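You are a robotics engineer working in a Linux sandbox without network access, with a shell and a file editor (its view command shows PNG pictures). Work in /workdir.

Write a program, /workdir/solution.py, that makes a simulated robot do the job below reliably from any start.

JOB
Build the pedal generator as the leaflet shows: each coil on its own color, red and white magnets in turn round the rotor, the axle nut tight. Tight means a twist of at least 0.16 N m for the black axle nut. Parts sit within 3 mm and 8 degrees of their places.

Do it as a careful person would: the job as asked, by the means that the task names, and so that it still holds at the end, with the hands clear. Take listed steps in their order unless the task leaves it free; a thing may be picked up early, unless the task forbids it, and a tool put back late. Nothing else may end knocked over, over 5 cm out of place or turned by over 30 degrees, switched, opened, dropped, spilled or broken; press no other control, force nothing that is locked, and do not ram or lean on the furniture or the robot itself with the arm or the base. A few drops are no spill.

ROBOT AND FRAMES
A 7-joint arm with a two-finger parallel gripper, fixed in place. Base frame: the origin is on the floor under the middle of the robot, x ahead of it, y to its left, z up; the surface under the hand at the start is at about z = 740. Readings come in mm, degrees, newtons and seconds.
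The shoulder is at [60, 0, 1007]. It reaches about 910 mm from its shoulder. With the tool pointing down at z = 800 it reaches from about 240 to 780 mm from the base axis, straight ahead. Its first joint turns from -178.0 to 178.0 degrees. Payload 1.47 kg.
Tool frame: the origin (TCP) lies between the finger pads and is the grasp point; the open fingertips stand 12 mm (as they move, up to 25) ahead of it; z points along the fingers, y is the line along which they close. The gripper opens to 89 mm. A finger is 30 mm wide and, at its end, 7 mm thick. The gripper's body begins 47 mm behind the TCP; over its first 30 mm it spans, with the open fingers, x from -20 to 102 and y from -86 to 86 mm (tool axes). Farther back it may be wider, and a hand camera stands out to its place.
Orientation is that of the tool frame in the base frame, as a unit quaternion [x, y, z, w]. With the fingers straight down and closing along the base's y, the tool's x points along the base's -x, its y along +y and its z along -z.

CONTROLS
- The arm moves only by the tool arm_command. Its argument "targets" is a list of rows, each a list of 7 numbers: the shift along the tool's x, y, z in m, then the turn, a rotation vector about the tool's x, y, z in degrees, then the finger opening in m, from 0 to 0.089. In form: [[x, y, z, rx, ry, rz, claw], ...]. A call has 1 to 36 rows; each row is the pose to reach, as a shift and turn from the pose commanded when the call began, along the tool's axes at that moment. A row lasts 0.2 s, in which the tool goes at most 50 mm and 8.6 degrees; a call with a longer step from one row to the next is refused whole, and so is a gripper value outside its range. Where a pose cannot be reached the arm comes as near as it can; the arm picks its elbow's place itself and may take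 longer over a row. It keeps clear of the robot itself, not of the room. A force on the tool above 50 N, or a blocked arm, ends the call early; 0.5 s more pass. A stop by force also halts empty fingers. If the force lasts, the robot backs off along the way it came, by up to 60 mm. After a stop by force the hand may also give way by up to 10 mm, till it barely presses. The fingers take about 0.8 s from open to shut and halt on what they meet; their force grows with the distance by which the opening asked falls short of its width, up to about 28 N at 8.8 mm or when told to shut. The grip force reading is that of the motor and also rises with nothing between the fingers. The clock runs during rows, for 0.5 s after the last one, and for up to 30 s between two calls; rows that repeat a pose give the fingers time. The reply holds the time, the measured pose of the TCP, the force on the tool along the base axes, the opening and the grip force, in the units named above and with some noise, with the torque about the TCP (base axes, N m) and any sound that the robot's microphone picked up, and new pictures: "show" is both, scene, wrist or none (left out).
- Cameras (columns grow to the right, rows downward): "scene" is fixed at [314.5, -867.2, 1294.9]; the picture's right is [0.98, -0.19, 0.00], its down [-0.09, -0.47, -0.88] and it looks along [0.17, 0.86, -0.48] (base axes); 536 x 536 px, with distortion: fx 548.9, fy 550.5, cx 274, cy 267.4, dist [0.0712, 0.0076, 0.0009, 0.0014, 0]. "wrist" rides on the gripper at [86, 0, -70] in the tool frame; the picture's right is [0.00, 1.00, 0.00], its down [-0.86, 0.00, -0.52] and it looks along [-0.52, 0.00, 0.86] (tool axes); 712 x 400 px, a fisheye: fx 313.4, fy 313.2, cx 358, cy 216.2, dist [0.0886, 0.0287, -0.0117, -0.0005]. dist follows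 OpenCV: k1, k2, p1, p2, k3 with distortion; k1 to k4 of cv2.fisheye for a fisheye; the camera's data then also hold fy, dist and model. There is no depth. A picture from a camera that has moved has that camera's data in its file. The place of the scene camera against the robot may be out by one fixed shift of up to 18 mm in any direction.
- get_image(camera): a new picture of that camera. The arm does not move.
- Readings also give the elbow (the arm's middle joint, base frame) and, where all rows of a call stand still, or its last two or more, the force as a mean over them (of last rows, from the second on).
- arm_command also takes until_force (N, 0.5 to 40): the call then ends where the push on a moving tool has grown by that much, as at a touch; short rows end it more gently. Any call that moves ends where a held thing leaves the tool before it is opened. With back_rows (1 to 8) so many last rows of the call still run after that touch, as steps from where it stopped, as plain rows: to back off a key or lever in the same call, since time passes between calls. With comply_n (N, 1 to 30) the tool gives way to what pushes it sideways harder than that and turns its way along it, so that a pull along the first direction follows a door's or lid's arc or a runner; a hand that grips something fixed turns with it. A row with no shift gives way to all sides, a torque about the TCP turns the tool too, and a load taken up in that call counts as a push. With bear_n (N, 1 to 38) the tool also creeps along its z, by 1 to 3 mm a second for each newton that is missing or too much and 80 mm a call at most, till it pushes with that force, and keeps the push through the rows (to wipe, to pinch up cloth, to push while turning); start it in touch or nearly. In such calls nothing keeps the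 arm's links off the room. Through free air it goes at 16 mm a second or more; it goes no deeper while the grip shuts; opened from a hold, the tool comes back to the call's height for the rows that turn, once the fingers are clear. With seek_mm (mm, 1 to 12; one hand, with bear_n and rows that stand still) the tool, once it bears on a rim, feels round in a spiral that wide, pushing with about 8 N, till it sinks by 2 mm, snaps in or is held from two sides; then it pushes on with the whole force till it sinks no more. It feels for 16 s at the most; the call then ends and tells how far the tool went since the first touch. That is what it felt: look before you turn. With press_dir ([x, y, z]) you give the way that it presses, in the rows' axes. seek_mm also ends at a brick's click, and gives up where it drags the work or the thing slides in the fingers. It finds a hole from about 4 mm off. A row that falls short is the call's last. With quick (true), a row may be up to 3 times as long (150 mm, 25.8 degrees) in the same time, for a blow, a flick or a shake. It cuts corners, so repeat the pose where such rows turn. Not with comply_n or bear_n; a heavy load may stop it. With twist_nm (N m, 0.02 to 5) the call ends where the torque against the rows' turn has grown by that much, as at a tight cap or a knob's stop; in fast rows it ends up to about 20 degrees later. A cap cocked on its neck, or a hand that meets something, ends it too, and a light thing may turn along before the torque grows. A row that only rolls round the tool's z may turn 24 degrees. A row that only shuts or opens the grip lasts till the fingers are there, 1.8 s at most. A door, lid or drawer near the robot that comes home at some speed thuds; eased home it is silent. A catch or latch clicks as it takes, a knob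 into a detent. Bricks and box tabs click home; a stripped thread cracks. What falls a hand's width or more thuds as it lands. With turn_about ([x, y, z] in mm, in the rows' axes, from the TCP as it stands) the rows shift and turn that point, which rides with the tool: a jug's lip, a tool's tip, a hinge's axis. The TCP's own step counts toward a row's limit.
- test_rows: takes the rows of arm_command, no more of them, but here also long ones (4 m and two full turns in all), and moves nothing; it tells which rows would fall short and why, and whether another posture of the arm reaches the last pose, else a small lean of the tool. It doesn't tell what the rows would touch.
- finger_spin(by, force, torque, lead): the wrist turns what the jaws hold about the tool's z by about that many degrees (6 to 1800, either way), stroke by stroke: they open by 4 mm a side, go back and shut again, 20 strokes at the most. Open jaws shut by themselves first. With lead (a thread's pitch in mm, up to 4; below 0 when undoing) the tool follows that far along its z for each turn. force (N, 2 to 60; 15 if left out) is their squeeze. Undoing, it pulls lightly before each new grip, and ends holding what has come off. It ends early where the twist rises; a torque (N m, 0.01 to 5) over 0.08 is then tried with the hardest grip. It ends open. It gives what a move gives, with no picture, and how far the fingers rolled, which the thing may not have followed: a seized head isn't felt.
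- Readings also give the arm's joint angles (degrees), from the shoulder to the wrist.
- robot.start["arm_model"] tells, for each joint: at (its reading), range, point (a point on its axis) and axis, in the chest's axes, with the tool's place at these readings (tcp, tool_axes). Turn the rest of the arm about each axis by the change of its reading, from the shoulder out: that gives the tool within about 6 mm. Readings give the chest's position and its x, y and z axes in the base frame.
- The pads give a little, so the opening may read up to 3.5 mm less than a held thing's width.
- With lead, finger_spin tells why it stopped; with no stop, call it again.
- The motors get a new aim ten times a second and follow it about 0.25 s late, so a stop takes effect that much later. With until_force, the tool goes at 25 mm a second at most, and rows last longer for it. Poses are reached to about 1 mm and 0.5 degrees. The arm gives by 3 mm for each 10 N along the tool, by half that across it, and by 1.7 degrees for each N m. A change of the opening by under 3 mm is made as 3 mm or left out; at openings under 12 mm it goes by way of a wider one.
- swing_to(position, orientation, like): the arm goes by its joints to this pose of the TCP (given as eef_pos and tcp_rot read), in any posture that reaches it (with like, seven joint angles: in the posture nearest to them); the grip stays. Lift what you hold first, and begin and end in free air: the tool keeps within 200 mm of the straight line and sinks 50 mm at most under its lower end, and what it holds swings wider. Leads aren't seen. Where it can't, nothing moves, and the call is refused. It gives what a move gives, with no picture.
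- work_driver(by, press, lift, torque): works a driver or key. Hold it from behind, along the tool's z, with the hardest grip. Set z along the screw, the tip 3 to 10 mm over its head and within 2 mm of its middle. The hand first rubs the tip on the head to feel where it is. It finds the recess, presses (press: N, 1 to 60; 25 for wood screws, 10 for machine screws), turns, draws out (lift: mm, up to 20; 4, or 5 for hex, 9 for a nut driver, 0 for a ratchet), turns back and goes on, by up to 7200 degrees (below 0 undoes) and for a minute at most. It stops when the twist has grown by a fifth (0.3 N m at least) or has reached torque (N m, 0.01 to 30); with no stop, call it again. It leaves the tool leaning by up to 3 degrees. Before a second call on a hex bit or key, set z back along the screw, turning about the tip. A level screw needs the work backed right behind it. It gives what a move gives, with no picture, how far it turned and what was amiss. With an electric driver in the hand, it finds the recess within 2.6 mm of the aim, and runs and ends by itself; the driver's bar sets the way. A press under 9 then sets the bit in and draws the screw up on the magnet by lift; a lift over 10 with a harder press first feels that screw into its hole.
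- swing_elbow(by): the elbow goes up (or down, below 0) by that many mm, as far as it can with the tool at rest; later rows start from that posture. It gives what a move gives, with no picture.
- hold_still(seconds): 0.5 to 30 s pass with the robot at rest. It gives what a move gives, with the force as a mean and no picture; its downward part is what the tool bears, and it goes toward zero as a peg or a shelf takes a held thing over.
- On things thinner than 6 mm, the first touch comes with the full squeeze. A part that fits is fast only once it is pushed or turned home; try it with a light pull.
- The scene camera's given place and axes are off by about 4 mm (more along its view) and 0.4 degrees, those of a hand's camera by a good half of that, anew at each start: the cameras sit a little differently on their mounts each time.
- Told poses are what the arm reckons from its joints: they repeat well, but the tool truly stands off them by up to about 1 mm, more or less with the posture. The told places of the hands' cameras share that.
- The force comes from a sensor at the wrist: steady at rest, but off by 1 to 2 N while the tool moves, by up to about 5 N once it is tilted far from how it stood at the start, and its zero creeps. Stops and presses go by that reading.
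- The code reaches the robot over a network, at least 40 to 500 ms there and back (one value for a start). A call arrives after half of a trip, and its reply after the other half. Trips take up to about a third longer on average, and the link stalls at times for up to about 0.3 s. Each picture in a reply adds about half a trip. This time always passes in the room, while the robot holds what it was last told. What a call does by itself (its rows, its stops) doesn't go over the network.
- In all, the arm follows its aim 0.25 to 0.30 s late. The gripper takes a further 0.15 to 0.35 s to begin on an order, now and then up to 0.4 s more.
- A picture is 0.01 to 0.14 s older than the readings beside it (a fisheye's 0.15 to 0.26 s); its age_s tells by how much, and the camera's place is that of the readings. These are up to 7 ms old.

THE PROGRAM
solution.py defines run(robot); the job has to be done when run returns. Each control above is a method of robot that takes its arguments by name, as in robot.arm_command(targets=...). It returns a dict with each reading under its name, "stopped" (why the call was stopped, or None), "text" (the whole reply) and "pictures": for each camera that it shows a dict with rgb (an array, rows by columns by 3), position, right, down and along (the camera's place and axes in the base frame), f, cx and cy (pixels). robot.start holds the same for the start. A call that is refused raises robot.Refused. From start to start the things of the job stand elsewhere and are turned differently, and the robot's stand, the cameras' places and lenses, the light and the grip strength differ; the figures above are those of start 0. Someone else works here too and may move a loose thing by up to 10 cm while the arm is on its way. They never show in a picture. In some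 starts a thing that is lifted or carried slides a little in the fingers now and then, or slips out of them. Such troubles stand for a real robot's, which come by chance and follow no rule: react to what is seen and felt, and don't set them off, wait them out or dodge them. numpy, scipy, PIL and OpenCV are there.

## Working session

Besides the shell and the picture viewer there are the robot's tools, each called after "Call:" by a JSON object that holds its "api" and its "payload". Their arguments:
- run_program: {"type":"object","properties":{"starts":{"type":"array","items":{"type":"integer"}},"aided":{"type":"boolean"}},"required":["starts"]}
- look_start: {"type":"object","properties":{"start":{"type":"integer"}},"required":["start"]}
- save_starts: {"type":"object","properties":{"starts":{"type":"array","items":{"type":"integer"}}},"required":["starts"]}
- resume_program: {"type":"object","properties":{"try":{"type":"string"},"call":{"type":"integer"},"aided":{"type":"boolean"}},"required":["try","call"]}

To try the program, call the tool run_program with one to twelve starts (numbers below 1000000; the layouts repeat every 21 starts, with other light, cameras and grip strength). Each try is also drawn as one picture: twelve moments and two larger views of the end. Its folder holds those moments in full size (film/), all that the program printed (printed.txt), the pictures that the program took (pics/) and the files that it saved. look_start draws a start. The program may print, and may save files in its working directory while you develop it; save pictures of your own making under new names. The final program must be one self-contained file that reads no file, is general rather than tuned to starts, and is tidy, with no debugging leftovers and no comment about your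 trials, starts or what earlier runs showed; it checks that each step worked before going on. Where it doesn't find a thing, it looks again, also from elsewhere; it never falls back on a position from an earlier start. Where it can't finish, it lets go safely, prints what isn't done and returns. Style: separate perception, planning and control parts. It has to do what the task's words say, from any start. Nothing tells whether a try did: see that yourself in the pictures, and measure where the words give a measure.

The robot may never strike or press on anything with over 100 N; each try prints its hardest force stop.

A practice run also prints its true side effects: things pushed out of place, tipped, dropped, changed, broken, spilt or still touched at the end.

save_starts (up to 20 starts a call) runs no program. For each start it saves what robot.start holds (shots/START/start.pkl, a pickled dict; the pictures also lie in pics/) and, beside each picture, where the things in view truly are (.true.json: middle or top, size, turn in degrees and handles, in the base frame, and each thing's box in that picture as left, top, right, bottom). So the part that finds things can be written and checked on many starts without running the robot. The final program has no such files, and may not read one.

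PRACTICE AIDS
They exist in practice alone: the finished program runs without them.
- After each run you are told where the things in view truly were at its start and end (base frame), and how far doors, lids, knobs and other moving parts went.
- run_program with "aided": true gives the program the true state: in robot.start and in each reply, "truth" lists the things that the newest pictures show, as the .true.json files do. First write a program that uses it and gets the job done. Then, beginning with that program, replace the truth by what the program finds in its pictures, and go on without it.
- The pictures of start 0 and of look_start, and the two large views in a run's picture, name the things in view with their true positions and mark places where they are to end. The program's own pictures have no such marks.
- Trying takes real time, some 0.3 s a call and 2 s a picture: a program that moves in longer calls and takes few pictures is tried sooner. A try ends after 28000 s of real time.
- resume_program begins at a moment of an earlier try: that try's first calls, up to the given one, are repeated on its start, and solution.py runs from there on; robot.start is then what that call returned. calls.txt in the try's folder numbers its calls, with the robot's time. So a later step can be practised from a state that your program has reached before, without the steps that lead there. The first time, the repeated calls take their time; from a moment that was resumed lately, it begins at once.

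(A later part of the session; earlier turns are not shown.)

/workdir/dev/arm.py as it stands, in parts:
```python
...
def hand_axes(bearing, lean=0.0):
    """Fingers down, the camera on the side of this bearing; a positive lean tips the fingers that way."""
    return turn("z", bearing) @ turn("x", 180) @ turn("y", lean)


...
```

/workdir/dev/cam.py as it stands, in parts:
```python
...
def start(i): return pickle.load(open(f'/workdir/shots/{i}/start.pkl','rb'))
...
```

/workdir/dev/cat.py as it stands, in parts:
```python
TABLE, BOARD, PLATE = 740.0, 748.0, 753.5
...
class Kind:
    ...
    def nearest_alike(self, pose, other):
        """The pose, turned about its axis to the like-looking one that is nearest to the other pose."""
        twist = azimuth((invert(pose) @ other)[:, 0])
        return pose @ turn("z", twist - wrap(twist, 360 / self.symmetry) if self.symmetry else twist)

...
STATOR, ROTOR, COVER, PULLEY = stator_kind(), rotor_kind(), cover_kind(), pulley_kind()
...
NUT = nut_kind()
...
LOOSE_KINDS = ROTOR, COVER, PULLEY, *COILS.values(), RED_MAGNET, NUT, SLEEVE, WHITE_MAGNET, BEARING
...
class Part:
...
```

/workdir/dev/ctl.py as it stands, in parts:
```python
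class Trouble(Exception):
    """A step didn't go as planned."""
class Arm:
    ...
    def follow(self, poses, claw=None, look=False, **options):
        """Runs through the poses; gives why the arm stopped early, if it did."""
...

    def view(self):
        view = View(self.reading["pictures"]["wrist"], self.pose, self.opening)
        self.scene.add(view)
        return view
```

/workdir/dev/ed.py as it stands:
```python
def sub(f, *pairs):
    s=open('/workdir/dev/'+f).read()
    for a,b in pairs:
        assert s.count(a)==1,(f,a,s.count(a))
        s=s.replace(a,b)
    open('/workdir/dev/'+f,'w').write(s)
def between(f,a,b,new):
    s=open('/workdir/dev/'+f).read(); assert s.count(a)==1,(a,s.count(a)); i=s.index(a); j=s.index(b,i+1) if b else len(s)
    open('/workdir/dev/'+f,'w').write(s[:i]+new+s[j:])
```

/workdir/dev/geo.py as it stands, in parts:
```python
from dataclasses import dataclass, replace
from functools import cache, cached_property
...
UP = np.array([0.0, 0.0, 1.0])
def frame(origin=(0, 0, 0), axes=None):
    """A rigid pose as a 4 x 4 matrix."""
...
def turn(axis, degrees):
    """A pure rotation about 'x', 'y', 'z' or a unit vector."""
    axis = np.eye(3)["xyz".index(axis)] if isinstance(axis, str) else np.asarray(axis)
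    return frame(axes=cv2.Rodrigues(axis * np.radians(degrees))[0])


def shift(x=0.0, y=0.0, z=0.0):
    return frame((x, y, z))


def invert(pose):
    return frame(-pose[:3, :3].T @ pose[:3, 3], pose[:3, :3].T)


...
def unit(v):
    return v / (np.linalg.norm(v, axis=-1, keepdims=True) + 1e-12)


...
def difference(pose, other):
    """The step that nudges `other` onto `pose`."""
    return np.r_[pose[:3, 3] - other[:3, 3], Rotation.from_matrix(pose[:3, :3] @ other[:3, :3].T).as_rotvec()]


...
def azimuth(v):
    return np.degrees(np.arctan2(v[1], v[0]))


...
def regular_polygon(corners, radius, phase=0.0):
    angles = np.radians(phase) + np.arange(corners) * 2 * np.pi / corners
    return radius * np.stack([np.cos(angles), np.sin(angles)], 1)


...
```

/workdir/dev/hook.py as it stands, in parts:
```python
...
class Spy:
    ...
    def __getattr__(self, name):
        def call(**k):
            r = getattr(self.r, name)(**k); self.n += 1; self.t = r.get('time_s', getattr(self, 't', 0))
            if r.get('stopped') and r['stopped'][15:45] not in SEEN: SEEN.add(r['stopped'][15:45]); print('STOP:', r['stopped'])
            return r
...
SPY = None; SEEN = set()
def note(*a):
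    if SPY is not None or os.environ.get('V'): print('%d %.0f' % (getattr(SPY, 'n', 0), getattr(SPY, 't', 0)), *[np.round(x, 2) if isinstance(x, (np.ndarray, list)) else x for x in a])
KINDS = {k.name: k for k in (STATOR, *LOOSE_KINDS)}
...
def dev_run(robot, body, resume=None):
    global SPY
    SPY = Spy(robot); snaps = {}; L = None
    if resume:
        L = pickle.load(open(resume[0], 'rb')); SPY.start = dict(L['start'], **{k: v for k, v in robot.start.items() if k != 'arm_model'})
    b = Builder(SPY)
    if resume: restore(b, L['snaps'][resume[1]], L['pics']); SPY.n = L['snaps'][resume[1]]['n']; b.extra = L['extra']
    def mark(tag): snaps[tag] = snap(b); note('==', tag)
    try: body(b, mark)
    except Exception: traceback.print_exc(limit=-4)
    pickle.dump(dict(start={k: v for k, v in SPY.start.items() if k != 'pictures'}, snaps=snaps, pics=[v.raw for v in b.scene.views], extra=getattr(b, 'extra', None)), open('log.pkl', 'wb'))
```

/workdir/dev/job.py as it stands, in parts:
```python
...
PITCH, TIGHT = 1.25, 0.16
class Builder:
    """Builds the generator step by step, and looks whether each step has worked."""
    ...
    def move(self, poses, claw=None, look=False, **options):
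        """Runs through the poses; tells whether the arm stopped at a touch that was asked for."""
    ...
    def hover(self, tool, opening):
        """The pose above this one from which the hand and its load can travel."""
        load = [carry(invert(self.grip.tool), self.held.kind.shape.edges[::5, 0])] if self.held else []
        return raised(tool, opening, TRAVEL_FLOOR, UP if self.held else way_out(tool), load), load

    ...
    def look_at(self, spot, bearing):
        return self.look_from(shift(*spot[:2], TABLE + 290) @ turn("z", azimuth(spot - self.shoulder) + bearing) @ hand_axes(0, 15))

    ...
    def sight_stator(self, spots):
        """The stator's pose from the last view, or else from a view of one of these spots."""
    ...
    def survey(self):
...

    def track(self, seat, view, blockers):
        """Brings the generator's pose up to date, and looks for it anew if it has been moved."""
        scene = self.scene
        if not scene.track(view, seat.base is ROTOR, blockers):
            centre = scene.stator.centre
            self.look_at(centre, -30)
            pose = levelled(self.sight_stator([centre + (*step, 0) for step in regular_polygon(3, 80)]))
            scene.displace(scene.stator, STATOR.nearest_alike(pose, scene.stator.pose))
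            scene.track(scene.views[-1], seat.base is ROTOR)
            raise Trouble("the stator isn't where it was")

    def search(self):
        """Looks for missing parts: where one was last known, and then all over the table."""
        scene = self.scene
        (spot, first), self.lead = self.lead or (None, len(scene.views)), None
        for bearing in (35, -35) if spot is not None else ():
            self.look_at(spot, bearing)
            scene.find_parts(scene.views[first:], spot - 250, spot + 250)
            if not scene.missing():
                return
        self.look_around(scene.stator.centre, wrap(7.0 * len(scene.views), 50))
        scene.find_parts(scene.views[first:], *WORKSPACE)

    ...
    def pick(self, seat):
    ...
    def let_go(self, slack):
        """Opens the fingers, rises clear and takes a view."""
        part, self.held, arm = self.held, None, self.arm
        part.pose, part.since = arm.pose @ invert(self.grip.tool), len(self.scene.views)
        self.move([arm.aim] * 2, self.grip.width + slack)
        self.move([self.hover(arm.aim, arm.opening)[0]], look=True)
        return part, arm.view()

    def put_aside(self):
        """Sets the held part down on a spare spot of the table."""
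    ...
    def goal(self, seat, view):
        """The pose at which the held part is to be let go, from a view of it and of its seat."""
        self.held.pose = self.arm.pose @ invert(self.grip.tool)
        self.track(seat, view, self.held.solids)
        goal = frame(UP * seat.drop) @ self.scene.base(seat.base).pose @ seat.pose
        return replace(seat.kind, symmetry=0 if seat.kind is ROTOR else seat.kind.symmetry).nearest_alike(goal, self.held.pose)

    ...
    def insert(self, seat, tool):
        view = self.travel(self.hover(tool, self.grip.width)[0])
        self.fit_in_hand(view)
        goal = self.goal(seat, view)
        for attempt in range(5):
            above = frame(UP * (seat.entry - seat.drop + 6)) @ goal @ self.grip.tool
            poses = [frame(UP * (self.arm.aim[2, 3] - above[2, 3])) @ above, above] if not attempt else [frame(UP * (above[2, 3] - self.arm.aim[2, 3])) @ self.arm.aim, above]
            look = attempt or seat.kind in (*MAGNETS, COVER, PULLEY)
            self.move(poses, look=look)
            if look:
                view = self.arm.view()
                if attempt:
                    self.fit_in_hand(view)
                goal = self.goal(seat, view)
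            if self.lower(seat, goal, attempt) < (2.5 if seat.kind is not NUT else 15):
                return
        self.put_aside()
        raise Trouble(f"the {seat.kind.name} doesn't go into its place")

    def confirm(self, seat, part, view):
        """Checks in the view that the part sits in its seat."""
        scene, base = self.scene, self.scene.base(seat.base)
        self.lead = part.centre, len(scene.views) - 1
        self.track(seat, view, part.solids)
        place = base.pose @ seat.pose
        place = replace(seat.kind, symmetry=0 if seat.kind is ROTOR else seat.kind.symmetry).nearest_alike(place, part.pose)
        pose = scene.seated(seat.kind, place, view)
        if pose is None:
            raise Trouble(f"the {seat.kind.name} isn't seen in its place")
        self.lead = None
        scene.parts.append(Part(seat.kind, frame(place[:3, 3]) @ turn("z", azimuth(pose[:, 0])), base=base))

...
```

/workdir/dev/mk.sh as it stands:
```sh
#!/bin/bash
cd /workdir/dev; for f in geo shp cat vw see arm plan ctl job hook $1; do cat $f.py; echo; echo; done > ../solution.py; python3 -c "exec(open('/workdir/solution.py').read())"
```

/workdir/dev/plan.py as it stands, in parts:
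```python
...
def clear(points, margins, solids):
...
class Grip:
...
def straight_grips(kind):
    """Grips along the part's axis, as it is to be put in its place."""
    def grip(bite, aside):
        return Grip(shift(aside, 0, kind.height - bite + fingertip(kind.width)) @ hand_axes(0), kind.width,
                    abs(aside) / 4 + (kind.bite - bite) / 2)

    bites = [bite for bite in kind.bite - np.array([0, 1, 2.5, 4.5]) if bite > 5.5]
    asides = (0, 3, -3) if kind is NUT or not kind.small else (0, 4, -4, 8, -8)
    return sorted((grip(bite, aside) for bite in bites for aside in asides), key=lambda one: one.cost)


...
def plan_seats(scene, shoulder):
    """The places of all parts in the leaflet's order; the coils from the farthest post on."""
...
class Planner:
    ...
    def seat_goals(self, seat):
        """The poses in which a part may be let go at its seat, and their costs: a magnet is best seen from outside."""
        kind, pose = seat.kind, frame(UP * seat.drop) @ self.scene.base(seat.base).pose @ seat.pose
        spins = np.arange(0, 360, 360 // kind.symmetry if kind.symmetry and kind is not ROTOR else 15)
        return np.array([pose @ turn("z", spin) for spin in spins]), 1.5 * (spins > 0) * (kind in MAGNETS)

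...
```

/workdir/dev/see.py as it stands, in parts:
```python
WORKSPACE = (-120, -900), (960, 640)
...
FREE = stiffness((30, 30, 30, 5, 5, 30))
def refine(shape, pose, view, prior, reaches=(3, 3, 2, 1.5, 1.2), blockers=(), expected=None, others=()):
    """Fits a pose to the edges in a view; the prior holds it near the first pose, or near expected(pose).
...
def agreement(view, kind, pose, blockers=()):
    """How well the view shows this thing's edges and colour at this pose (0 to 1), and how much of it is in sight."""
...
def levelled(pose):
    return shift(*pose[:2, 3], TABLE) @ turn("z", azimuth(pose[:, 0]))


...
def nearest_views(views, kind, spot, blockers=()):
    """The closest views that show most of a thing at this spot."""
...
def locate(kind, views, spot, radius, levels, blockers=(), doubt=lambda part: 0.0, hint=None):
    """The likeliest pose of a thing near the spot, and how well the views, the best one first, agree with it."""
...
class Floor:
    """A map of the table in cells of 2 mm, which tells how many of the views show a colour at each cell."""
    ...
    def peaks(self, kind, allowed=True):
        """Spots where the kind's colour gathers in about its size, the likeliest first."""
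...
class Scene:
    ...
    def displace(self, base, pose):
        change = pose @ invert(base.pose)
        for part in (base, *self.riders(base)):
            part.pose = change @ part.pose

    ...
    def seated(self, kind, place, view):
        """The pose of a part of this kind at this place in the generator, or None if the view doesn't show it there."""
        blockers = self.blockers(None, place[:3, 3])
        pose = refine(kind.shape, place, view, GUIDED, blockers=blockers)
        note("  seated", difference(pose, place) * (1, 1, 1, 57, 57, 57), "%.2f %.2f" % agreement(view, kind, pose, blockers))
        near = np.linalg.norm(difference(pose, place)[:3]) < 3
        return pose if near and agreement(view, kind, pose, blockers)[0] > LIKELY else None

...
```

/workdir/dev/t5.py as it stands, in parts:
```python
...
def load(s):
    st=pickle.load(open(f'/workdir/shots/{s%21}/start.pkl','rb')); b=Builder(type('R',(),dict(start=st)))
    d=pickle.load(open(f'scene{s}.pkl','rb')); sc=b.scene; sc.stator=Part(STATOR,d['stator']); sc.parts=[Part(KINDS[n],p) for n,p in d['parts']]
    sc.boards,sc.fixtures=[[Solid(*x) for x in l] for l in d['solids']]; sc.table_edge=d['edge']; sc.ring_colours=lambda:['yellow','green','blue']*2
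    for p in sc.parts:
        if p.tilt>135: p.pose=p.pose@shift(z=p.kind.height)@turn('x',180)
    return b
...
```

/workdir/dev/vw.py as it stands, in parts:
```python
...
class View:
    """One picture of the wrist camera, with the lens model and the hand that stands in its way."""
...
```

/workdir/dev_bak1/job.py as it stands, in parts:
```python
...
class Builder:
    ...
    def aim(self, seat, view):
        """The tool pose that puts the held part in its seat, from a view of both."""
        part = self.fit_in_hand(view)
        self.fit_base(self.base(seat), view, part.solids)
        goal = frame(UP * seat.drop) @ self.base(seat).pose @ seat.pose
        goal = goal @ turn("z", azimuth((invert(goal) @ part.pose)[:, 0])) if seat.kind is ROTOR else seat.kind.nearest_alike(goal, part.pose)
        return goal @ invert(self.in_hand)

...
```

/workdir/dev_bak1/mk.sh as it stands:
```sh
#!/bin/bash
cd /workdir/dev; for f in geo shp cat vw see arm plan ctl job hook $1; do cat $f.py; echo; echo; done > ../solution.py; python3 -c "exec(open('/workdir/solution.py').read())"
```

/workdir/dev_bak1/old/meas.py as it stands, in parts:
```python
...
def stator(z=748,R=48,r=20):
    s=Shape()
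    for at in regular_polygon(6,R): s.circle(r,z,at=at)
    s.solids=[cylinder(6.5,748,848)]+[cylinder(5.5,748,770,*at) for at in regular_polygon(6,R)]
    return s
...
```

```bash
cd /workdir/dev; sed -n 122,172p see.py; cat ed.py lg.py data.py t4.py t5.py t2.py
```

```text
def locate(kind, views, spot, radius, levels, blockers=(), doubt=lambda part: 0.0, hint=None):
    """The likeliest pose of a thing near the spot, and how well the views, the best one first, agree with it."""
    if not views:
        return None, 0.0
    poses, flat = stances(kind)
    level = np.r_[np.repeat(levels, flat.sum()), np.full((~flat).sum(), levels[0])]
    poses = np.concatenate([poses[flat]] * len(levels) + [poses[~flat]])
    poses[:, 2, 3] += level
    flat = np.arange(len(poses)) < flat.sum() * len(levels)
    fine = np.linalg.norm(views[0].eye - spot) < 230
    scores, places = scan(kind, poses, views[:1 if fine else 2], spot, radius, (1 if kind.small else 1.5) * (1.3 if fine else 2))
    starts = [(frame(places[k]) @ poses[k], flat[k], level[k]) for group in [flat & (level == one) for one in levels] + [~flat]
              for k in [k for k in np.argsort(-scores) if group[k]][:3]]
    results = []
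    for start, is_flat, ground in starts + ([] if hint is None else [(hint, False, levels[0])]):
        def expected(pose):
            return resting(kind, frame(pose[:3, 3], start[:3, :3]) if is_flat else pose, ground)

        pose = refine(kind.shape, start, views[0], FLAT if is_flat else TILTED, blockers=blockers, expected=expected,
                      others=() if is_flat else views[1:])
        score = mean_agreement(views, kind, pose, blockers) - 0.025 * (not is_flat) - doubt(Part(kind, pose))
        if kind in MAGNETS:
            sides = [lettering(views, pose, normal) for normal in np.vstack([np.eye(3)[:2], -np.eye(3)[:2]])]
            score -= 0.1 * any(contrast > 1.5 * LETTER and quality > 0.6 for contrast, quality in sides)
        results.append((pose, score))
    return max(results, key=lambda result: result[1])


def lettering(views, pose, normal):
    """The contrast on the magnet's face with this normal in the view that shows it best, and how well that is."""
    half = np.array([11, 7, 8.5])
    patch = (np.mgrid[-1:1:9j, -1:1:9j, -1:1:9j].reshape(3, -1).T * (1 - np.abs(normal)) * (4.5, 4, 4)) + normal * half
    patch, best = carry(pose, patch + (0, 0, half[2])), (0.0, 0.0)
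    for view in views:
        way = view.eye - patch.mean(0)
        quality = unit(way) @ pose[:3, :3] @ normal * 300 / np.linalg.norm(way)
        if quality > best[1] and view.shows(patch).all():
            dark, bright = np.percentile(view.sample(view.image, view.project(patch))[..., 1], (8, 92))
            best = (bright - dark) / (bright + 30), quality
    return best


def letter_up(views, pose):
    """The magnet's pose with its z out of the lettered end."""
    (top, top_seen), (bottom, bottom_seen) = lettering(views, pose, UP), lettering(views, pose, -UP)
    right = top > LETTER if top_seen > bottom_seen else bottom < LETTER
    return pose if right else pose @ shift(z=17) @ turn("x", 180)


def camera_correction(sightings):
    """The change of the camera's seat on the hand with which these sightings (view, pose) of the stator agree best."""
def sub(f, *pairs):
    s=open('/workdir/dev/'+f).read()
    for a,b in pairs:
        assert s.count(a)==1,(f,a,s.count(a))
        s=s.replace(a,b)
    open('/workdir/dev/'+f,'w').write(s)
def between(f,a,b,new):
    s=open('/workdir/dev/'+f).read(); assert s.count(a)==1,(a,s.count(a)); i=s.index(a); j=s.index(b,i+1) if b else len(s)
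    open('/workdir/dev/'+f,'w').write(s[:i]+new+s[j:])
from data import *
def loadlog(run):
    L=pickle.load(open(glob.glob(f'/workdir/runs/{run}*/log.pkl')[0],'rb')); b=Builder(type('R',(),dict(start=L['start']))); last=list(L['snaps'].values())[-1]
    restore(b,dict(last,nviews=len(L['pics'])),L['pics']); return b,L
def over(v,items,c,w=200,size=600):
    k=size/w; M=np.array([[k,0,size/2-k*c[0]],[0,k,size/2-k*c[1]]]); im=cv2.warpAffine(v.rgb,M,(size,size),flags=cv2.INTER_CUBIC)
    for i,(kind,pose) in enumerate(items):
        for p in v.outline(kind.shape,pose)[1]: cv2.circle(im,tuple(np.round(M@[*p,1]).astype(int)),1,[(255,0,255),(0,255,255),(255,255,0)][i%3],-1)
    return im
import pickle,glob,sys,time
for f in ('geo','shp','cat','vw','see','arm','plan','ctl','job','hook'): exec(compile(open(f'/workdir/dev/{f}.py').read(),f'/workdir/dev/{f}.py','exec'))
np.set_printoptions(suppress=True,precision=2,linewidth=170)
def toolpose(r): return frame(r['eef_pos'],Rotation.from_quat(r['tcp_rot']).as_matrix())
RUNS={int(p.split('start')[1].split('/')[0]):p for p in sorted(glob.glob('/workdir/runs/00[67]_*/log.pkl'))}
def survey(s):
    L=pickle.load(open(RUNS[s],'rb')); T={}
    for r,p in L:
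        for t in r['truth']: T[(t['name'],tuple(t['centre']))]=t
    return [View(p,toolpose(r),r['gripper_width']) for r,p in L],list(T.values())
from t2 import *
# cache scenes for the planner tests
for s in map(int,sys.argv[1:]):
    sc,T=build(s); print(s,len(sc.parts),sc.dm,np.sort([p.score for p in sc.parts])[:3])
    pickle.dump(dict(stator=sc.stator.pose,parts=[(p.kind.name,p.pose) for p in sc.parts],solids=[[(b.pose,b.half) for b in l] for l in (sc.boards,sc.fixtures)],edge=sc.table_edge),open(f'/workdir/dev/scene{s}.pkl','wb'))
from data import *
def load(s):
    st=pickle.load(open(f'/workdir/shots/{s%21}/start.pkl','rb')); b=Builder(type('R',(),dict(start=st)))
    d=pickle.load(open(f'scene{s}.pkl','rb')); sc=b.scene; sc.stator=Part(STATOR,d['stator']); sc.parts=[Part(KINDS[n],p) for n,p in d['parts']]
    sc.boards,sc.fixtures=[[Solid(*x) for x in l] for l in d['solids']]; sc.table_edge=d['edge']; sc.ring_colours=lambda:['yellow','green','blue']*2
    for p in sc.parts:
        if p.tilt>135: p.pose=p.pose@shift(z=p.kind.height)@turn('x',180)
    return b
for s in map(int,sys.argv[1:]):
    b=load(s); sc=b.scene; out=[]; t0=time.time()
    for seat in b.seats()+[Seat(NUT,ROTOR,shift(z=60.7),12)]:
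        part=[p for p in sc.of_kind(seat.kind) if not p.fitted][0]; txt=''
        for k in range(3):
            t1=time.time(); tr,direct=b.plan(part,seat)
            if tr is None: txt+=' FAIL(t%.0f r%.0f)'%(part.tilt,np.hypot(*(part.centre[:2]-[60,0]))); part.pose=b.goals(seat)[0]; part.fitted=True; break
            j=b.arm.kinematics.solve([tr.pick,tr.place])[0][:,6]
            if not direct or tr.grip.cost>1.3 or np.abs(j).max()>160: txt+=' %s(t%.0f c%.1f J%.0f,%.0f l%.0f,%.0f %.0fs)'%('d' if direct else 'R',part.tilt,tr.grip.cost,*j,angle_between(tr.pick[:3,2],-UP),angle_between(tr.place[:3,2],-UP),time.time()-t1)
            part.pose=frame(-UP*seat.drop*direct)@tr.goal
            if direct: part.fitted=True; break
            if part.tilt<20: part.pose=shift(*part.centre[:2],740)@turn('z',azimuth(part.pose[:,0]))
        if txt: out.append(seat.kind.name[:7]+txt)
    print(s,'%.0fs'%(time.time()-t0),'; '.join(out))
from t1 import *
def build(s):
    vs,T=survey(s); sc=Scene(); [sc.add(v) for v in vs]
    sc.calibrate(np.array(T[0]['centre'])); sc.map_table(); sc.find_parts(vs,*WORKSPACE); sc.dm=difference(sc.correction,np.eye(4))*[1,1,1,57,57,57]
    return sc,T
if __name__=='__main__':
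  rows=[]
  for s in map(int,sys.argv[1:]):
    t0=time.time(); sc,T=build(s); print(s,len(sc.parts),'%.0fs'%(time.time()-t0),'leaf %.0f'%(sc.fixtures[-1].half[1]*2),len(sc.fixtures),sc.dm,'scores',np.sort([p.score for p in sc.parts])[:4])
    E=[]; vs0=sc.views
    for t in T[1:]:
        c=np.array(t['centre']); p=min(sc.parts,key=lambda p:np.linalg.norm(p.centre-c)); e=p.centre-c; E.append(e)
        tl=min(p.tilt,180-p.tilt)
        if np.abs(e).max()>2.5 or abs(tl-t['tilt'])>4: print('    ',t['name'],c,t['tilt'],'|',p.kind.name,e,round(tl),'%.2f'%p.score)
    print('     med err',np.median(E,0),np.median(np.abs(E),0))
    r=[draw((nearest_views(sc.views,p.kind,p.centre)+vs0)[0],p.kind,p.pose,140) for p in sc.parts if p.kind in(COVER,PULLEY,NUT,BEARING,SLEEVE,ROTOR,WHITE_MAGNET)]
    rows.append(np.hstack(r+[0*r[0]]*(10-len(r))))
  cv2.imwrite('/tmp/a%s.png'%sys.argv[1],np.vstack(rows)[...,::-1])
```

```bash
cd /workdir/dev; cat > r8.py <<'E'
def run(robot):
    def body(b, mark):
        a = b.arm
        print(robot.start['text'])
        def st(tag):
            r = a.reading; note(tag, r['eef_pos'], r['wrist_force'], r['ft_torque'], r['joint angles'][6], r['gripper_width'], r['stopped'], r.get('sound'))
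        a.follow([a.aim] * 2, 0); st('shut'); print(list(a.reading))
        for k in range(12):
            a.follow([a.aim @ turn('z', 2.0)] * 3); st('roll')
        a.follow([a.aim @ turn('z', -1.0)] * 2); st('back')
        a.follow([a.aim] * 2, 45); st('open')
        a.follow([b.hover(a.aim, 45)[0]], look=True); v = a.view(); b.scene.track(v)
        seat = plan_seats(b.scene, b.shoulder)[19]
        b.scene.seated(NUT, b.scene.stator.pose @ seat.pose, v)
    dev_run(robot, body, ('/workdir/runs/018_start31/log.pkl', 's2'))
E
./mk.sh r8
```

```text
(no output)
```

Call:
{"api": "resume_program", "payload": {"try": "018_start31", "call": 255}}

```text
start 31: the program ran to its end; ended at 750 s after 16 calls; force stops 0; side effects: none; picture: runs/019_start31/film.png
truly, at the start (base frame, mm): stator plate middle [542.0, -73.0, 794.0], turned -88.0 degrees; yellow coil middle [555.0, 185.0, 758.0], turned -90.0 degrees; green coil middle [656.0, 142.0, 758.0], turned 2.0 degrees; blue coil middle [630.0, 273.0, 758.0], turned 43.0 degrees; yellow coil middle [371.0, 129.0, 750.0], turned -163.0 degrees; green coil middle [426.0, 140.0, 750.0], turned -7.0 degrees; blue coil middle [501.0, 260.0, 758.0], turned -90.0 degrees; brass axle sleeve middle [452.0, 50.0, 751.0], turned -86.0 degrees; magnet rotor middle [741.0, 273.0, 772.0], turned -96.0 degrees; north magnet middle [566.0, -225.0, 756.0], turned -143.0 degrees; south magnet middle [627.0, -212.0, 756.0], turned -158.0 degrees; north magnet middle [706.0, -268.0, 756.0], turned 169.0 degrees; south magnet middle [493.0, -204.0, 753.0], turned -47.0 degrees; north magnet middle [508.0, -357.0, 756.0], turned 80.0 degrees; south magnet middle [364.0, -237.0, 748.0], turned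 -22.0 degrees; north magnet middle [351.0, -358.0, 748.0], turned -126.0 degrees
truly, at the end (base frame, mm): stator plate middle [542.0, -73.0, 794.0], turned -88.0 degrees; yellow coil middle [544.0, -119.0, 763.0], turned -127.0 degrees; blue coil middle [503.0, -98.0, 763.0], turned 179.0 degrees; magnet rotor middle [543.0, -73.0, 800.0], turned -109.0 degrees; south magnet middle [502.0, -93.0, 786.0], turned -154.0 degrees; north magnet middle [527.0, -117.0, 786.0], turned -108.0 degrees; steel keeper disc middle [543.0, -73.0, 802.0], turned -109.0 degrees; teal drive pulley middle [543.0, -73.0, 817.0], turned -169.0 degrees; thrust bearing middle [542.0, -73.0, 830.0], turned 138.0 degrees; black axle nut middle [542.0, -73.0, 843.0], turned 60.0 degrees; coil kit board middle [595.0, 185.0, 744.0], turned -90.0 degrees; magnet kit board middle [611.0, -330.0, 744.0], turned -86.0 degrees; pedal generator leaflet middle [865.0, -65.0, 873.0], turned -90.0 degrees
time_s: 727.1
eef_pos: [542.3, -73.4, 866.4]
tcp_rot: [0.997, -0.075, -0.003, -0.006]
wrist_force: [0.5, -0.9, -0.8]
mean force: [0.59, -0.76, -0.84]
ft_torque: [0.12, 0.08, 0.03]
gripper_width: 44.5
gripper_force: 0.1
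joint angles: [-5.1, 11.0, -4.0, 121.0, 2.0, 48.5, -1.7]
elbow: [165.9, -13.1, 1285.0]
chest position: [-0.0, -0.1, 1007.0]
chest axes: [[1.0, 0.0, 0.0], [0.0, 1.0, 0.0], [0.0, 0.0, 1.0]]
fingers rolled: 192.0
strokes: 4
stopped: the twist at the wrist rose to the torque asked for
256 729 shut [542.3 -73.4 866.4] [ 0.4 -0.9 -0.8] [0.11 0.07 0.02] -1.6 29.1 None None
['stopped', 'text', 'time_s', 'eef_pos', 'tcp_rot', 'wrist_force', 'mean force', 'ft_torque', 'gripper_width', 'gripper_force', 'joint angles', 'elbow', "joints allow a turn about the tool's z of", 'chest position', 'chest axes', 'pictures']
257 731 roll [542.4 -73.4 866.4] [ 0.9 -1.  -0.8] [0.06 0.08 0.29] 0.0 28.9 None None
258 732 roll [542.4 -73.4 866.4] [ 0.3 -0.7 -0.7] [0.08 0.02 0.25] 2.1 28.9 None None
259 733 roll [542.3 -73.4 866.4] [ 0.6 -0.7 -0.6] [0.09 0.06 0.25] 3.7 28.9 None None
260 735 roll [542.4 -73.5 866.4] [-0.1 -1.1 -0.7] [0.11 0.02 0.3 ] 5.4 29.1 None None
261 736 roll [542.5 -73.6 866.4] [ 0.4 -1.1 -0.9] [0.09 0.06 0.49] 7.3 29.1 None None
262 737 roll [542.6 -73.6 866.4] [ 0.4 -1.  -0.6] [0.1  0.06 0.49] 9.1 29.6 None None
263 739 roll [542.6 -73.7 866.4] [ 0.8 -1.  -0.5] [0.01 0.07 0.4 ] 11.2 29.6 None None
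264 740 roll [542.6 -73.7 866.4] [ 0.7 -1.2 -0.5] [0.05 0.05 0.4 ] 13.2 29.6 None None
265 741 roll [542.3 -73.6 866.4] [ 0.4 -1.1 -0.7] [0.07 0.07 0.36] 15.3 29.9 None None
266 743 roll [542.4 -73.6 866.4] [ 0.3 -1.2 -0.6] [0.07 0.03 0.36] 17.2 29.9 None None
267 744 roll [542.4 -73.6 866.4] [ 0.5 -1.1 -0.6] [0.07 0.05 0.26] 19.2 29.9 None None
268 745 roll [542.4 -73.7 866.3] [ 0.5 -0.7 -0.4] [0.02 0.07 0.25] 21.4 29.9 None None
269 746 back [542.4 -73.7 866.3] [ 0.4 -0.3 -0.4] [ 0.08  0.05 -0.14] 21.2 29.9 None None
270 748 open [542.4 -73.6 866.4] [ 0.4 -0.4 -0.4] [0.05 0.05 0.02] 20.7 44.7 None None
271 750   stator [ 0.14  0.15 -0.01] 0.74 1.00 1
271 750   seated [0.1  0.01 0.44 0.   0.06 0.09] 0.44 1.00
```

```bash
cd /workdir/dev; cat > /tmp/e.py <<'E'
import sys; sys.path.insert(0,'/workdir/dev')
from ed import *
sub('ctl.py', ('''    def view(self):
''', '''    def spin(self, pitch, torque):
        """Screws down what is between the fingers for a while; tells whether it has come to a stop."""
        self.reading = self.robot.finger_spin(by=1800, force=15, torque=torque, lead=pitch)
        self.aim, self.claw = self.pose, self.opening
        note("  spin", self.pose[:3, 3], self.reading["text"].split("fingers rolled")[-1].replace("\\n", " "))
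        return bool(self.reading["stopped"])

    def view(self):
'''))
between('job.py', '    def track(self, seat, view, blockers):', '    def search(self):', '''    def track(self, seat, view, blockers=()):
        """Brings the generator's pose up to date; if it has been moved, looks for it anew and says so."""
        scene = self.scene
        if scene.track(view, seat.base is ROTOR, blockers):
            return True
        centre = scene.stator.centre
        self.look_at(centre, -30)
        pose = levelled(self.sight_stator([centre + (*step, 0) for step in regular_polygon(3, 80)]))
        scene.displace(scene.stator, STATOR.nearest_alike(pose, scene.stator.pose))
        scene.track(scene.views[-1], seat.base is ROTOR)
        return False

''')
sub('job.py', ('''        self.track(seat, view, self.held.solids)
''', '''        if not self.track(seat, view, self.held.solids):
            raise Trouble("the stator isn't where it was")
'''), ('''< (2.5 if seat.kind is not NUT else 15):
                return
''', '''< (2.5 if seat.kind is not NUT else seat.entry):
                return
'''))
between('job.py', '    def confirm(self, seat, part, view):', None, '''    def tighten(self):
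        """Starts the held nut on its thread, screws it down and tries its twist."""
        arm, nut = self.arm, self.arm.aim @ invert(self.grip.tool)
        rolls = np.arange(8, min(200, 165 - arm.wrist_roll), 8)
        self.move([nut @ turn("z", -roll) @ self.grip.tool for roll in (0, *rolls)], bear_n=5)
        part, self.held = self.held, None
        self.move([arm.aim] * 2, self.grip.width + 10)
        centred = shift(*self.scene.stator.centre[:2], arm.pose[2, 3]) @ hand_axes(azimuth(arm.pose[:, 0]))
        note("  centre", difference(centred, arm.pose)[:3])
        self.move([centred])
        for _ in range(8):
            if arm.spin(PITCH, 1.4 * TIGHT):
                self.move([arm.aim] * 2, 0)
                rolls = [arm.aim @ turn("z", roll) for roll in np.arange(0.4, 4, 0.4)]
                tight = self.move(rolls, twist_nm=1.2 * TIGHT)
                note("  twist", tight, arm.reading["ft_torque"], arm.opening)
                self.move([arm.aim] * 2, self.grip.width + 14)
                if tight:
                    self.move([self.hover(arm.aim, arm.opening)[0]], look=True)
                    return part, arm.view()
        raise Trouble("the nut doesn't come tight")

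    def confirm(self, seat, part, view):
        """Checks that the part sits in its seat, from other sides too if the first view leaves it open."""
        scene, base, first = self.scene, self.scene.base(seat.base), len(self.scene.views) - 1
        kind = replace(seat.kind, symmetry=0) if seat.kind is ROTOR else seat.kind
        for bearing in (None, 60, -60):
            view = view if bearing is None else self.look_at(scene.stator.centre, bearing)
            if self.track(seat, view, part.solids):
                place = kind.nearest_alike(base.pose @ seat.pose, part.pose)
                pose = scene.seated(seat.kind, place, view)
                if pose is not None:
                    return scene.parts.append(Part(seat.kind, frame(place[:3, 3]) @ turn("z", azimuth(pose[:, 0])), base=base))
        self.lead = part.centre, first
        raise Trouble(f"the {seat.kind.name} isn't seen in its place")

    def fit(self, seat):
        """Fetches a part and puts it into this seat."""
        troubles = 0
        for _ in range(14):
            try:
                if not self.held:
                    self.pick(seat)
                roll = -100 if seat.kind is NUT else self.arm.wrist_roll
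                tool = self.planner.place(self.grip, *self.planner.seat_goals(seat), roll) if self.grip.straight else None
                if tool is None:
                    self.put_aside()
                    continue
                self.insert(seat, tool)
                return self.confirm(seat, *(self.tighten() if seat.kind is NUT else self.let_go(4)))
            except Trouble as trouble:
                print(f"Trying again: {trouble}.")
                troubles += 1
                if troubles > 3: break
        raise Trouble(f"the {seat.kind.name} could not be fitted")

    def withdraw(self):
        """Sets down what is still in the hand, and takes the hand clear."""
        arm = self.arm
        if self.held:
            with suppress(Trouble):
                self.put_aside()
        if self.held:
            self.move([frame(UP * (TABLE - arm.aim[2, 3])) @ arm.aim], until_force=4)
            self.let_go(10)
        top = self.hover(arm.aim, arm.opening)[0]
        arm.follow([frame(UP * (max(top[2, 3] - arm.aim[2, 3], 0) + 60)) @ arm.aim])


def run(robot):
    builder, undone = Builder(robot), [kind.name for kind in LOOSE_KINDS]
    try:
        builder.survey()
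        seats = plan_seats(builder.scene, builder.shoulder)
        undone = [seat.kind.name for seat in seats]
        for seat in seats:
            builder.fit(seat)
            undone.pop(0)
        print("The generator is built, and its nut is tight.")
    except (Trouble, robot.Refused) as trouble:
        print(f"Stopped: {trouble}. Not done: {', '.join(undone)}.")
    builder.withdraw()
''')
sub('geo.py', ('from dataclasses', 'from contextlib import suppress\nfrom dataclasses'))
sub('plan.py', ('asides = (0, 3, -3) if kind is NUT or not kind.small else (0, 4, -4, 8, -8)', 'asides = (0, 3, -3) if kind is NUT or not kind.small else (0, 4, -4, 8, -8)'))
E
python3 /tmp/e.py; cat > r1.py <<'E'
_run = run
def run(robot):
    def body(b, mark):
        try:
            b.survey(); seats = plan_seats(b.scene, b.shoulder); b.extra = [(s.kind.name, s.base.name, s.pose, s.entry, s.drop) for s in seats]
            for k, seat in enumerate(seats):
                mark('%d' % k); note(seat.kind.name); b.fit(seat)
            mark('20'); print('DONE')
        except Trouble as t:
            print('GAVE UP', t); mark('x')
        b.withdraw()
    dev_run(robot, body)
E
python3 - <<'E'
s=open('/workdir/dev/hook.py').read()
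s=s.replace("def note(*a):\n    if SPY is not None or os.environ.get('V'): print('%d %.0f' % (getattr(SPY, 'n', 0), getattr(SPY, 't', 0)), *[np.round(x, 2) if isinstance(x, (np.ndarray, list)) else x for x in a])",
"LOG = []\ndef note(*a):\n    line = ' '.join(map(str, ['%d %.0f' % (getattr(SPY, 'n', 0), getattr(SPY, 't', 0)), *[np.round(x, 2) if isinstance(x, (np.ndarray, list)) else x for x in a]]))\n    LOG.append(line)\n    if os.environ.get('V'): _print(line)\n_print = print\ndef print(*a, **k):\n    if SPY is not None: note('!!', *a); _print(LOG[-1][:200])\n    else: _print(*a, **k)")
s=s.replace("    pickle.dump(dict(start=","    open('notes.txt', 'w').write('\\n'.join(LOG) + '\\n')\n    pickle.dump(dict(start=")
s=s.replace("except Exception: traceback.print_exc(limit=-4)","except Exception: print('CRASH'); LOG.append(traceback.format_exc()); _print(traceback.format_exc(limit=-3))")
s=s.replace("print('STOP:', r['stopped'])","note('STOP:', r['stopped'])")
open('/workdir/dev/hook.py','w').write(s)
E
./mk.sh r1
```

```text
(no output)
```

Call:
{"api": "run_program", "payload": {"starts": [33]}}

```text
start 33: the program ran to its end; ended at 25 s after 5 calls; force stops 0; side effects: none; picture: runs/020_start33/film.png
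truly, at the start (base frame, mm): stator plate middle [427.0, -533.0, 794.0], turned -134.0 degrees; yellow coil middle [507.0, -432.0, 755.0], turned 84.0 degrees; green coil middle [504.0, -356.0, 758.0], turned 69.0 degrees; blue coil middle [398.0, -325.0, 755.0], turned -28.0 degrees; yellow coil middle [511.0, -261.0, 758.0], turned 9.0 degrees; green coil middle [437.0, -273.0, 750.0], turned -24.0 degrees; blue coil middle [605.0, -192.0, 758.0], turned -134.0 degrees; brass axle sleeve middle [598.0, -534.0, 751.0], turned 7.0 degrees; magnet rotor middle [680.0, -357.0, 774.0], turned 48.0 degrees; north magnet middle [106.0, -755.0, 747.0], turned 114.0 degrees; south magnet middle [340.0, -624.0, 756.0], turned -43.0 degrees; north magnet middle [215.0, -709.0, 756.0], turned -162.0 degrees; south magnet middle [184.0, -669.0, 756.0], turned -45.0 degrees; north magnet middle [87.0, -682.0, 756.0], turned -20.0 degrees; south magnet middle [191.0, -559.0, 756.0], turned -158.0 degrees; north magnet middle [23.0, -529.0, 748.0], turned -11.0 degrees
truly, at the end (base frame, mm): stator plate middle [427.0, -533.0, 794.0], turned -134.0 degrees; yellow coil middle [507.0, -432.0, 755.0], turned 84.0 degrees; green coil middle [504.0, -356.0, 758.0], turned 69.0 degrees; blue coil middle [398.0, -325.0, 755.0], turned -28.0 degrees; yellow coil middle [511.0, -261.0, 758.0], turned 9.0 degrees; green coil middle [437.0, -273.0, 750.0], turned -24.0 degrees; blue coil middle [605.0, -192.0, 758.0], turned -134.0 degrees; brass axle sleeve middle [598.0, -534.0, 751.0], turned 7.0 degrees; magnet rotor middle [680.0, -357.0, 774.0], turned 48.0 degrees; north magnet middle [106.0, -755.0, 747.0], turned 114.0 degrees; south magnet middle [340.0, -624.0,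 756.0], turned -43.0 degrees; north magnet middle [215.0, -709.0, 756.0], turned -162.0 degrees; south magnet middle [184.0, -669.0, 756.0], turned -45.0 degrees; north magnet middle [87.0, -682.0, 756.0], turned -20.0 degrees; south magnet middle [191.0, -559.0, 756.0], turned -158.0 degrees; north magnet middle [23.0, -529.0, 748.0], turned -11.0 degrees
4 23 !! GAVE UP the stator is nowhere to be seen
```

```bash
cd /workdir/dev; ls ../runs/020*/pics; cat > /tmp/a.py <<'E'
import sys; sys.path.insert(0,'/workdir/dev')
from lg import *
L=pickle.load(open(glob.glob('/workdir/runs/020*/log.pkl')[0],'rb'))
vs=[View(*p) for p in L['pics']]
print(len(vs))
ims=[v.rgb for v in vs]+[vs[0].rgb*0]
cv2.imwrite('/tmp/a.png',np.vstack([np.hstack(ims[k:k+2]) for k in (0,2,4)])[...,::-1])
for v in vs:
    print(v.eye, Floor([v],*WORKSPACE,PLATE).peaks(STATOR)[:3])
    for spot in Floor([v],*WORKSPACE,PLATE).peaks(STATOR)[:3]:
        pose,s=locate(STATOR, nearest_views([v], STATOR, spot), spot, 30, (TABLE,))
        if pose is not None:
            ray = unit(pose[:3, 3] - v.eye)
            fits = [refine(STATOR.shape, frame(depth * ray) @ pose, v, FREE, (4, 3, 2, 1.5, 1.2)) for depth in (-10, -5, 0, 5, 10)]
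            print('  ',pose[:3,3],s,[np.round(agreement(v,STATOR,f),2) for f in fits])
E
python3 /tmp/a.py
```

```text
000_scene.json
000_scene.png
000_wrist.json
000_wrist.png
001_wrist.json
001_wrist.png
003_wrist.json
003_wrist.png
004_wrist.json
004_wrist.png
006_wrist.json
006_wrist.png
5
[-140.54 -379.5  1153.83] [array([-120. , -264. ,  753.5]), array([  94. , -114. ,  753.5]), array([ -8. , 126. , 753.5])]
   [ -97.08 -251.01  740.  ] 0.13188026177864026 [array([0.19, 1.  ]), array([0.19, 1.  ]), array([0.14, 1.  ]), array([0.14, 1.  ]), array([0.14, 1.  ])]
   [ 82.35 -99.43 740.  ] 0.19291583138060603 [array([0.22, 1.  ]), array([0.22, 1.  ]), array([0.21, 1.  ]), array([0.22, 1.  ]), array([0.23, 1.  ])]
   [-13.51 130.6  740.  ] 0.16350156719720174 [array([0.19, 1.  ]), array([0.2, 1. ]), array([0.2, 1. ]), array([0.2, 1. ]), array([0.2, 1. ])]
[ 470.3  -170.32 1029.38] [array([160. ,  96. , 753.5]), array([184. , -52. , 753.5]), array([ 476. , -508. ,  753.5])]
   [159.85  75.5  740.  ] 0.1910458365831798 [array([0.2, 1. ]), array([0.21, 1.  ]), array([0.21, 1.  ]), array([0.21, 1.  ]), array([0.21, 1.  ])]
   [165.62 -74.45 740.  ] 0.1334850276657878 [array([0.15, 0.7 ]), array([0.15, 0.7 ]), array([0.15, 0.7 ]), array([0.15, 0.7 ]), array([0.16, 0.7 ])]
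   [ 456.21 -492.27  740.  ] 0.272564192172957 [array([0.31, 0.55]), array([0.31, 0.56]), array([0.31, 0.56]), array([0.3 , 0.56]), array([0.29, 0.57])]
[ 469.54  170.54 1030.05] [array([342. , 122. , 753.5]), array([154. , 132. , 753.5]), array([ 52. , 126. , 753.5])]
   [331.22 121.14 740.  ] 0.17429395687154764 [array([0.21, 0.95]), array([0.21, 0.95]), array([0.19, 0.95]), array([0.19, 0.96]), array([0.2 , 0.96])]
   [156.88 143.17 740.  ] 0.17964248299417374 [array([0.19, 1.  ]), array([0.19, 1.  ]), array([0.19, 1.  ]), array([0.19, 1.  ]), array([0.19, 1.  ])]
   [ 61.44 143.69 740.  ] 0.12671095339976243 [array([0.14, 0.91]), array([0.14, 0.91]), array([0.14, 0.91]), array([0.14, 0.91]), array([0.15, 0.91])]
[ 248.82 -433.1  1029.91] [array([ 110. , -134. ,  753.5]), array([142. ,  46. , 753.5]), array([-120. , -900. ,  753.5])]
   [  98.55 -137.65  740.  ] 0.17732794672155755 [array([0.2 , 0.74]), array([0.2 , 0.76]), array([0.2 , 0.78]), array([0.2 , 0.79]), array([0.2 , 0.79])]
   [112.19  43.51 740.  ] 0.13759638114632608 [array([0.16, 0.83]), array([0.15, 0.84]), array([0.15, 0.85]), array([0.16, 0.85]), array([0.16, 0.87])]
   [-129.95 -896.49  740.  ] 0.1524172207159771 [array([0.21, 0.63]), array([0.21, 0.67]), array([0.21, 0.63]), array([0.21, 0.68]), array([0.21, 0.69])]
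[ 250.06  433.34 1030.27] [array([182. , 298. , 753.5]), array([110. , 152. , 753.5]), array([ -6. , 188. , 753.5])]
   [170.34 298.51 740.  ] 0.1153061931009313 [array([0.11, 0.95]), array([0.12, 0.96]), array([0.12, 0.96]), array([0.12, 0.96]), array([0.12, 0.96])]
   [106.94 154.5  740.  ] 0.21387284496658573 [array([0.23, 1.  ]), array([0.23, 1.  ]), array([0.23, 1.  ]), array([0.23, 1.  ]), array([0.23, 1.  ])]
   [  8.35 191.98 740.  ] 0.159822049572501 [array([0.17, 1.  ]), array([0.17, 1.  ]), array([0.17, 1.  ]), array([0.17, 1.  ]), array([0.17, 1.  ])]
```

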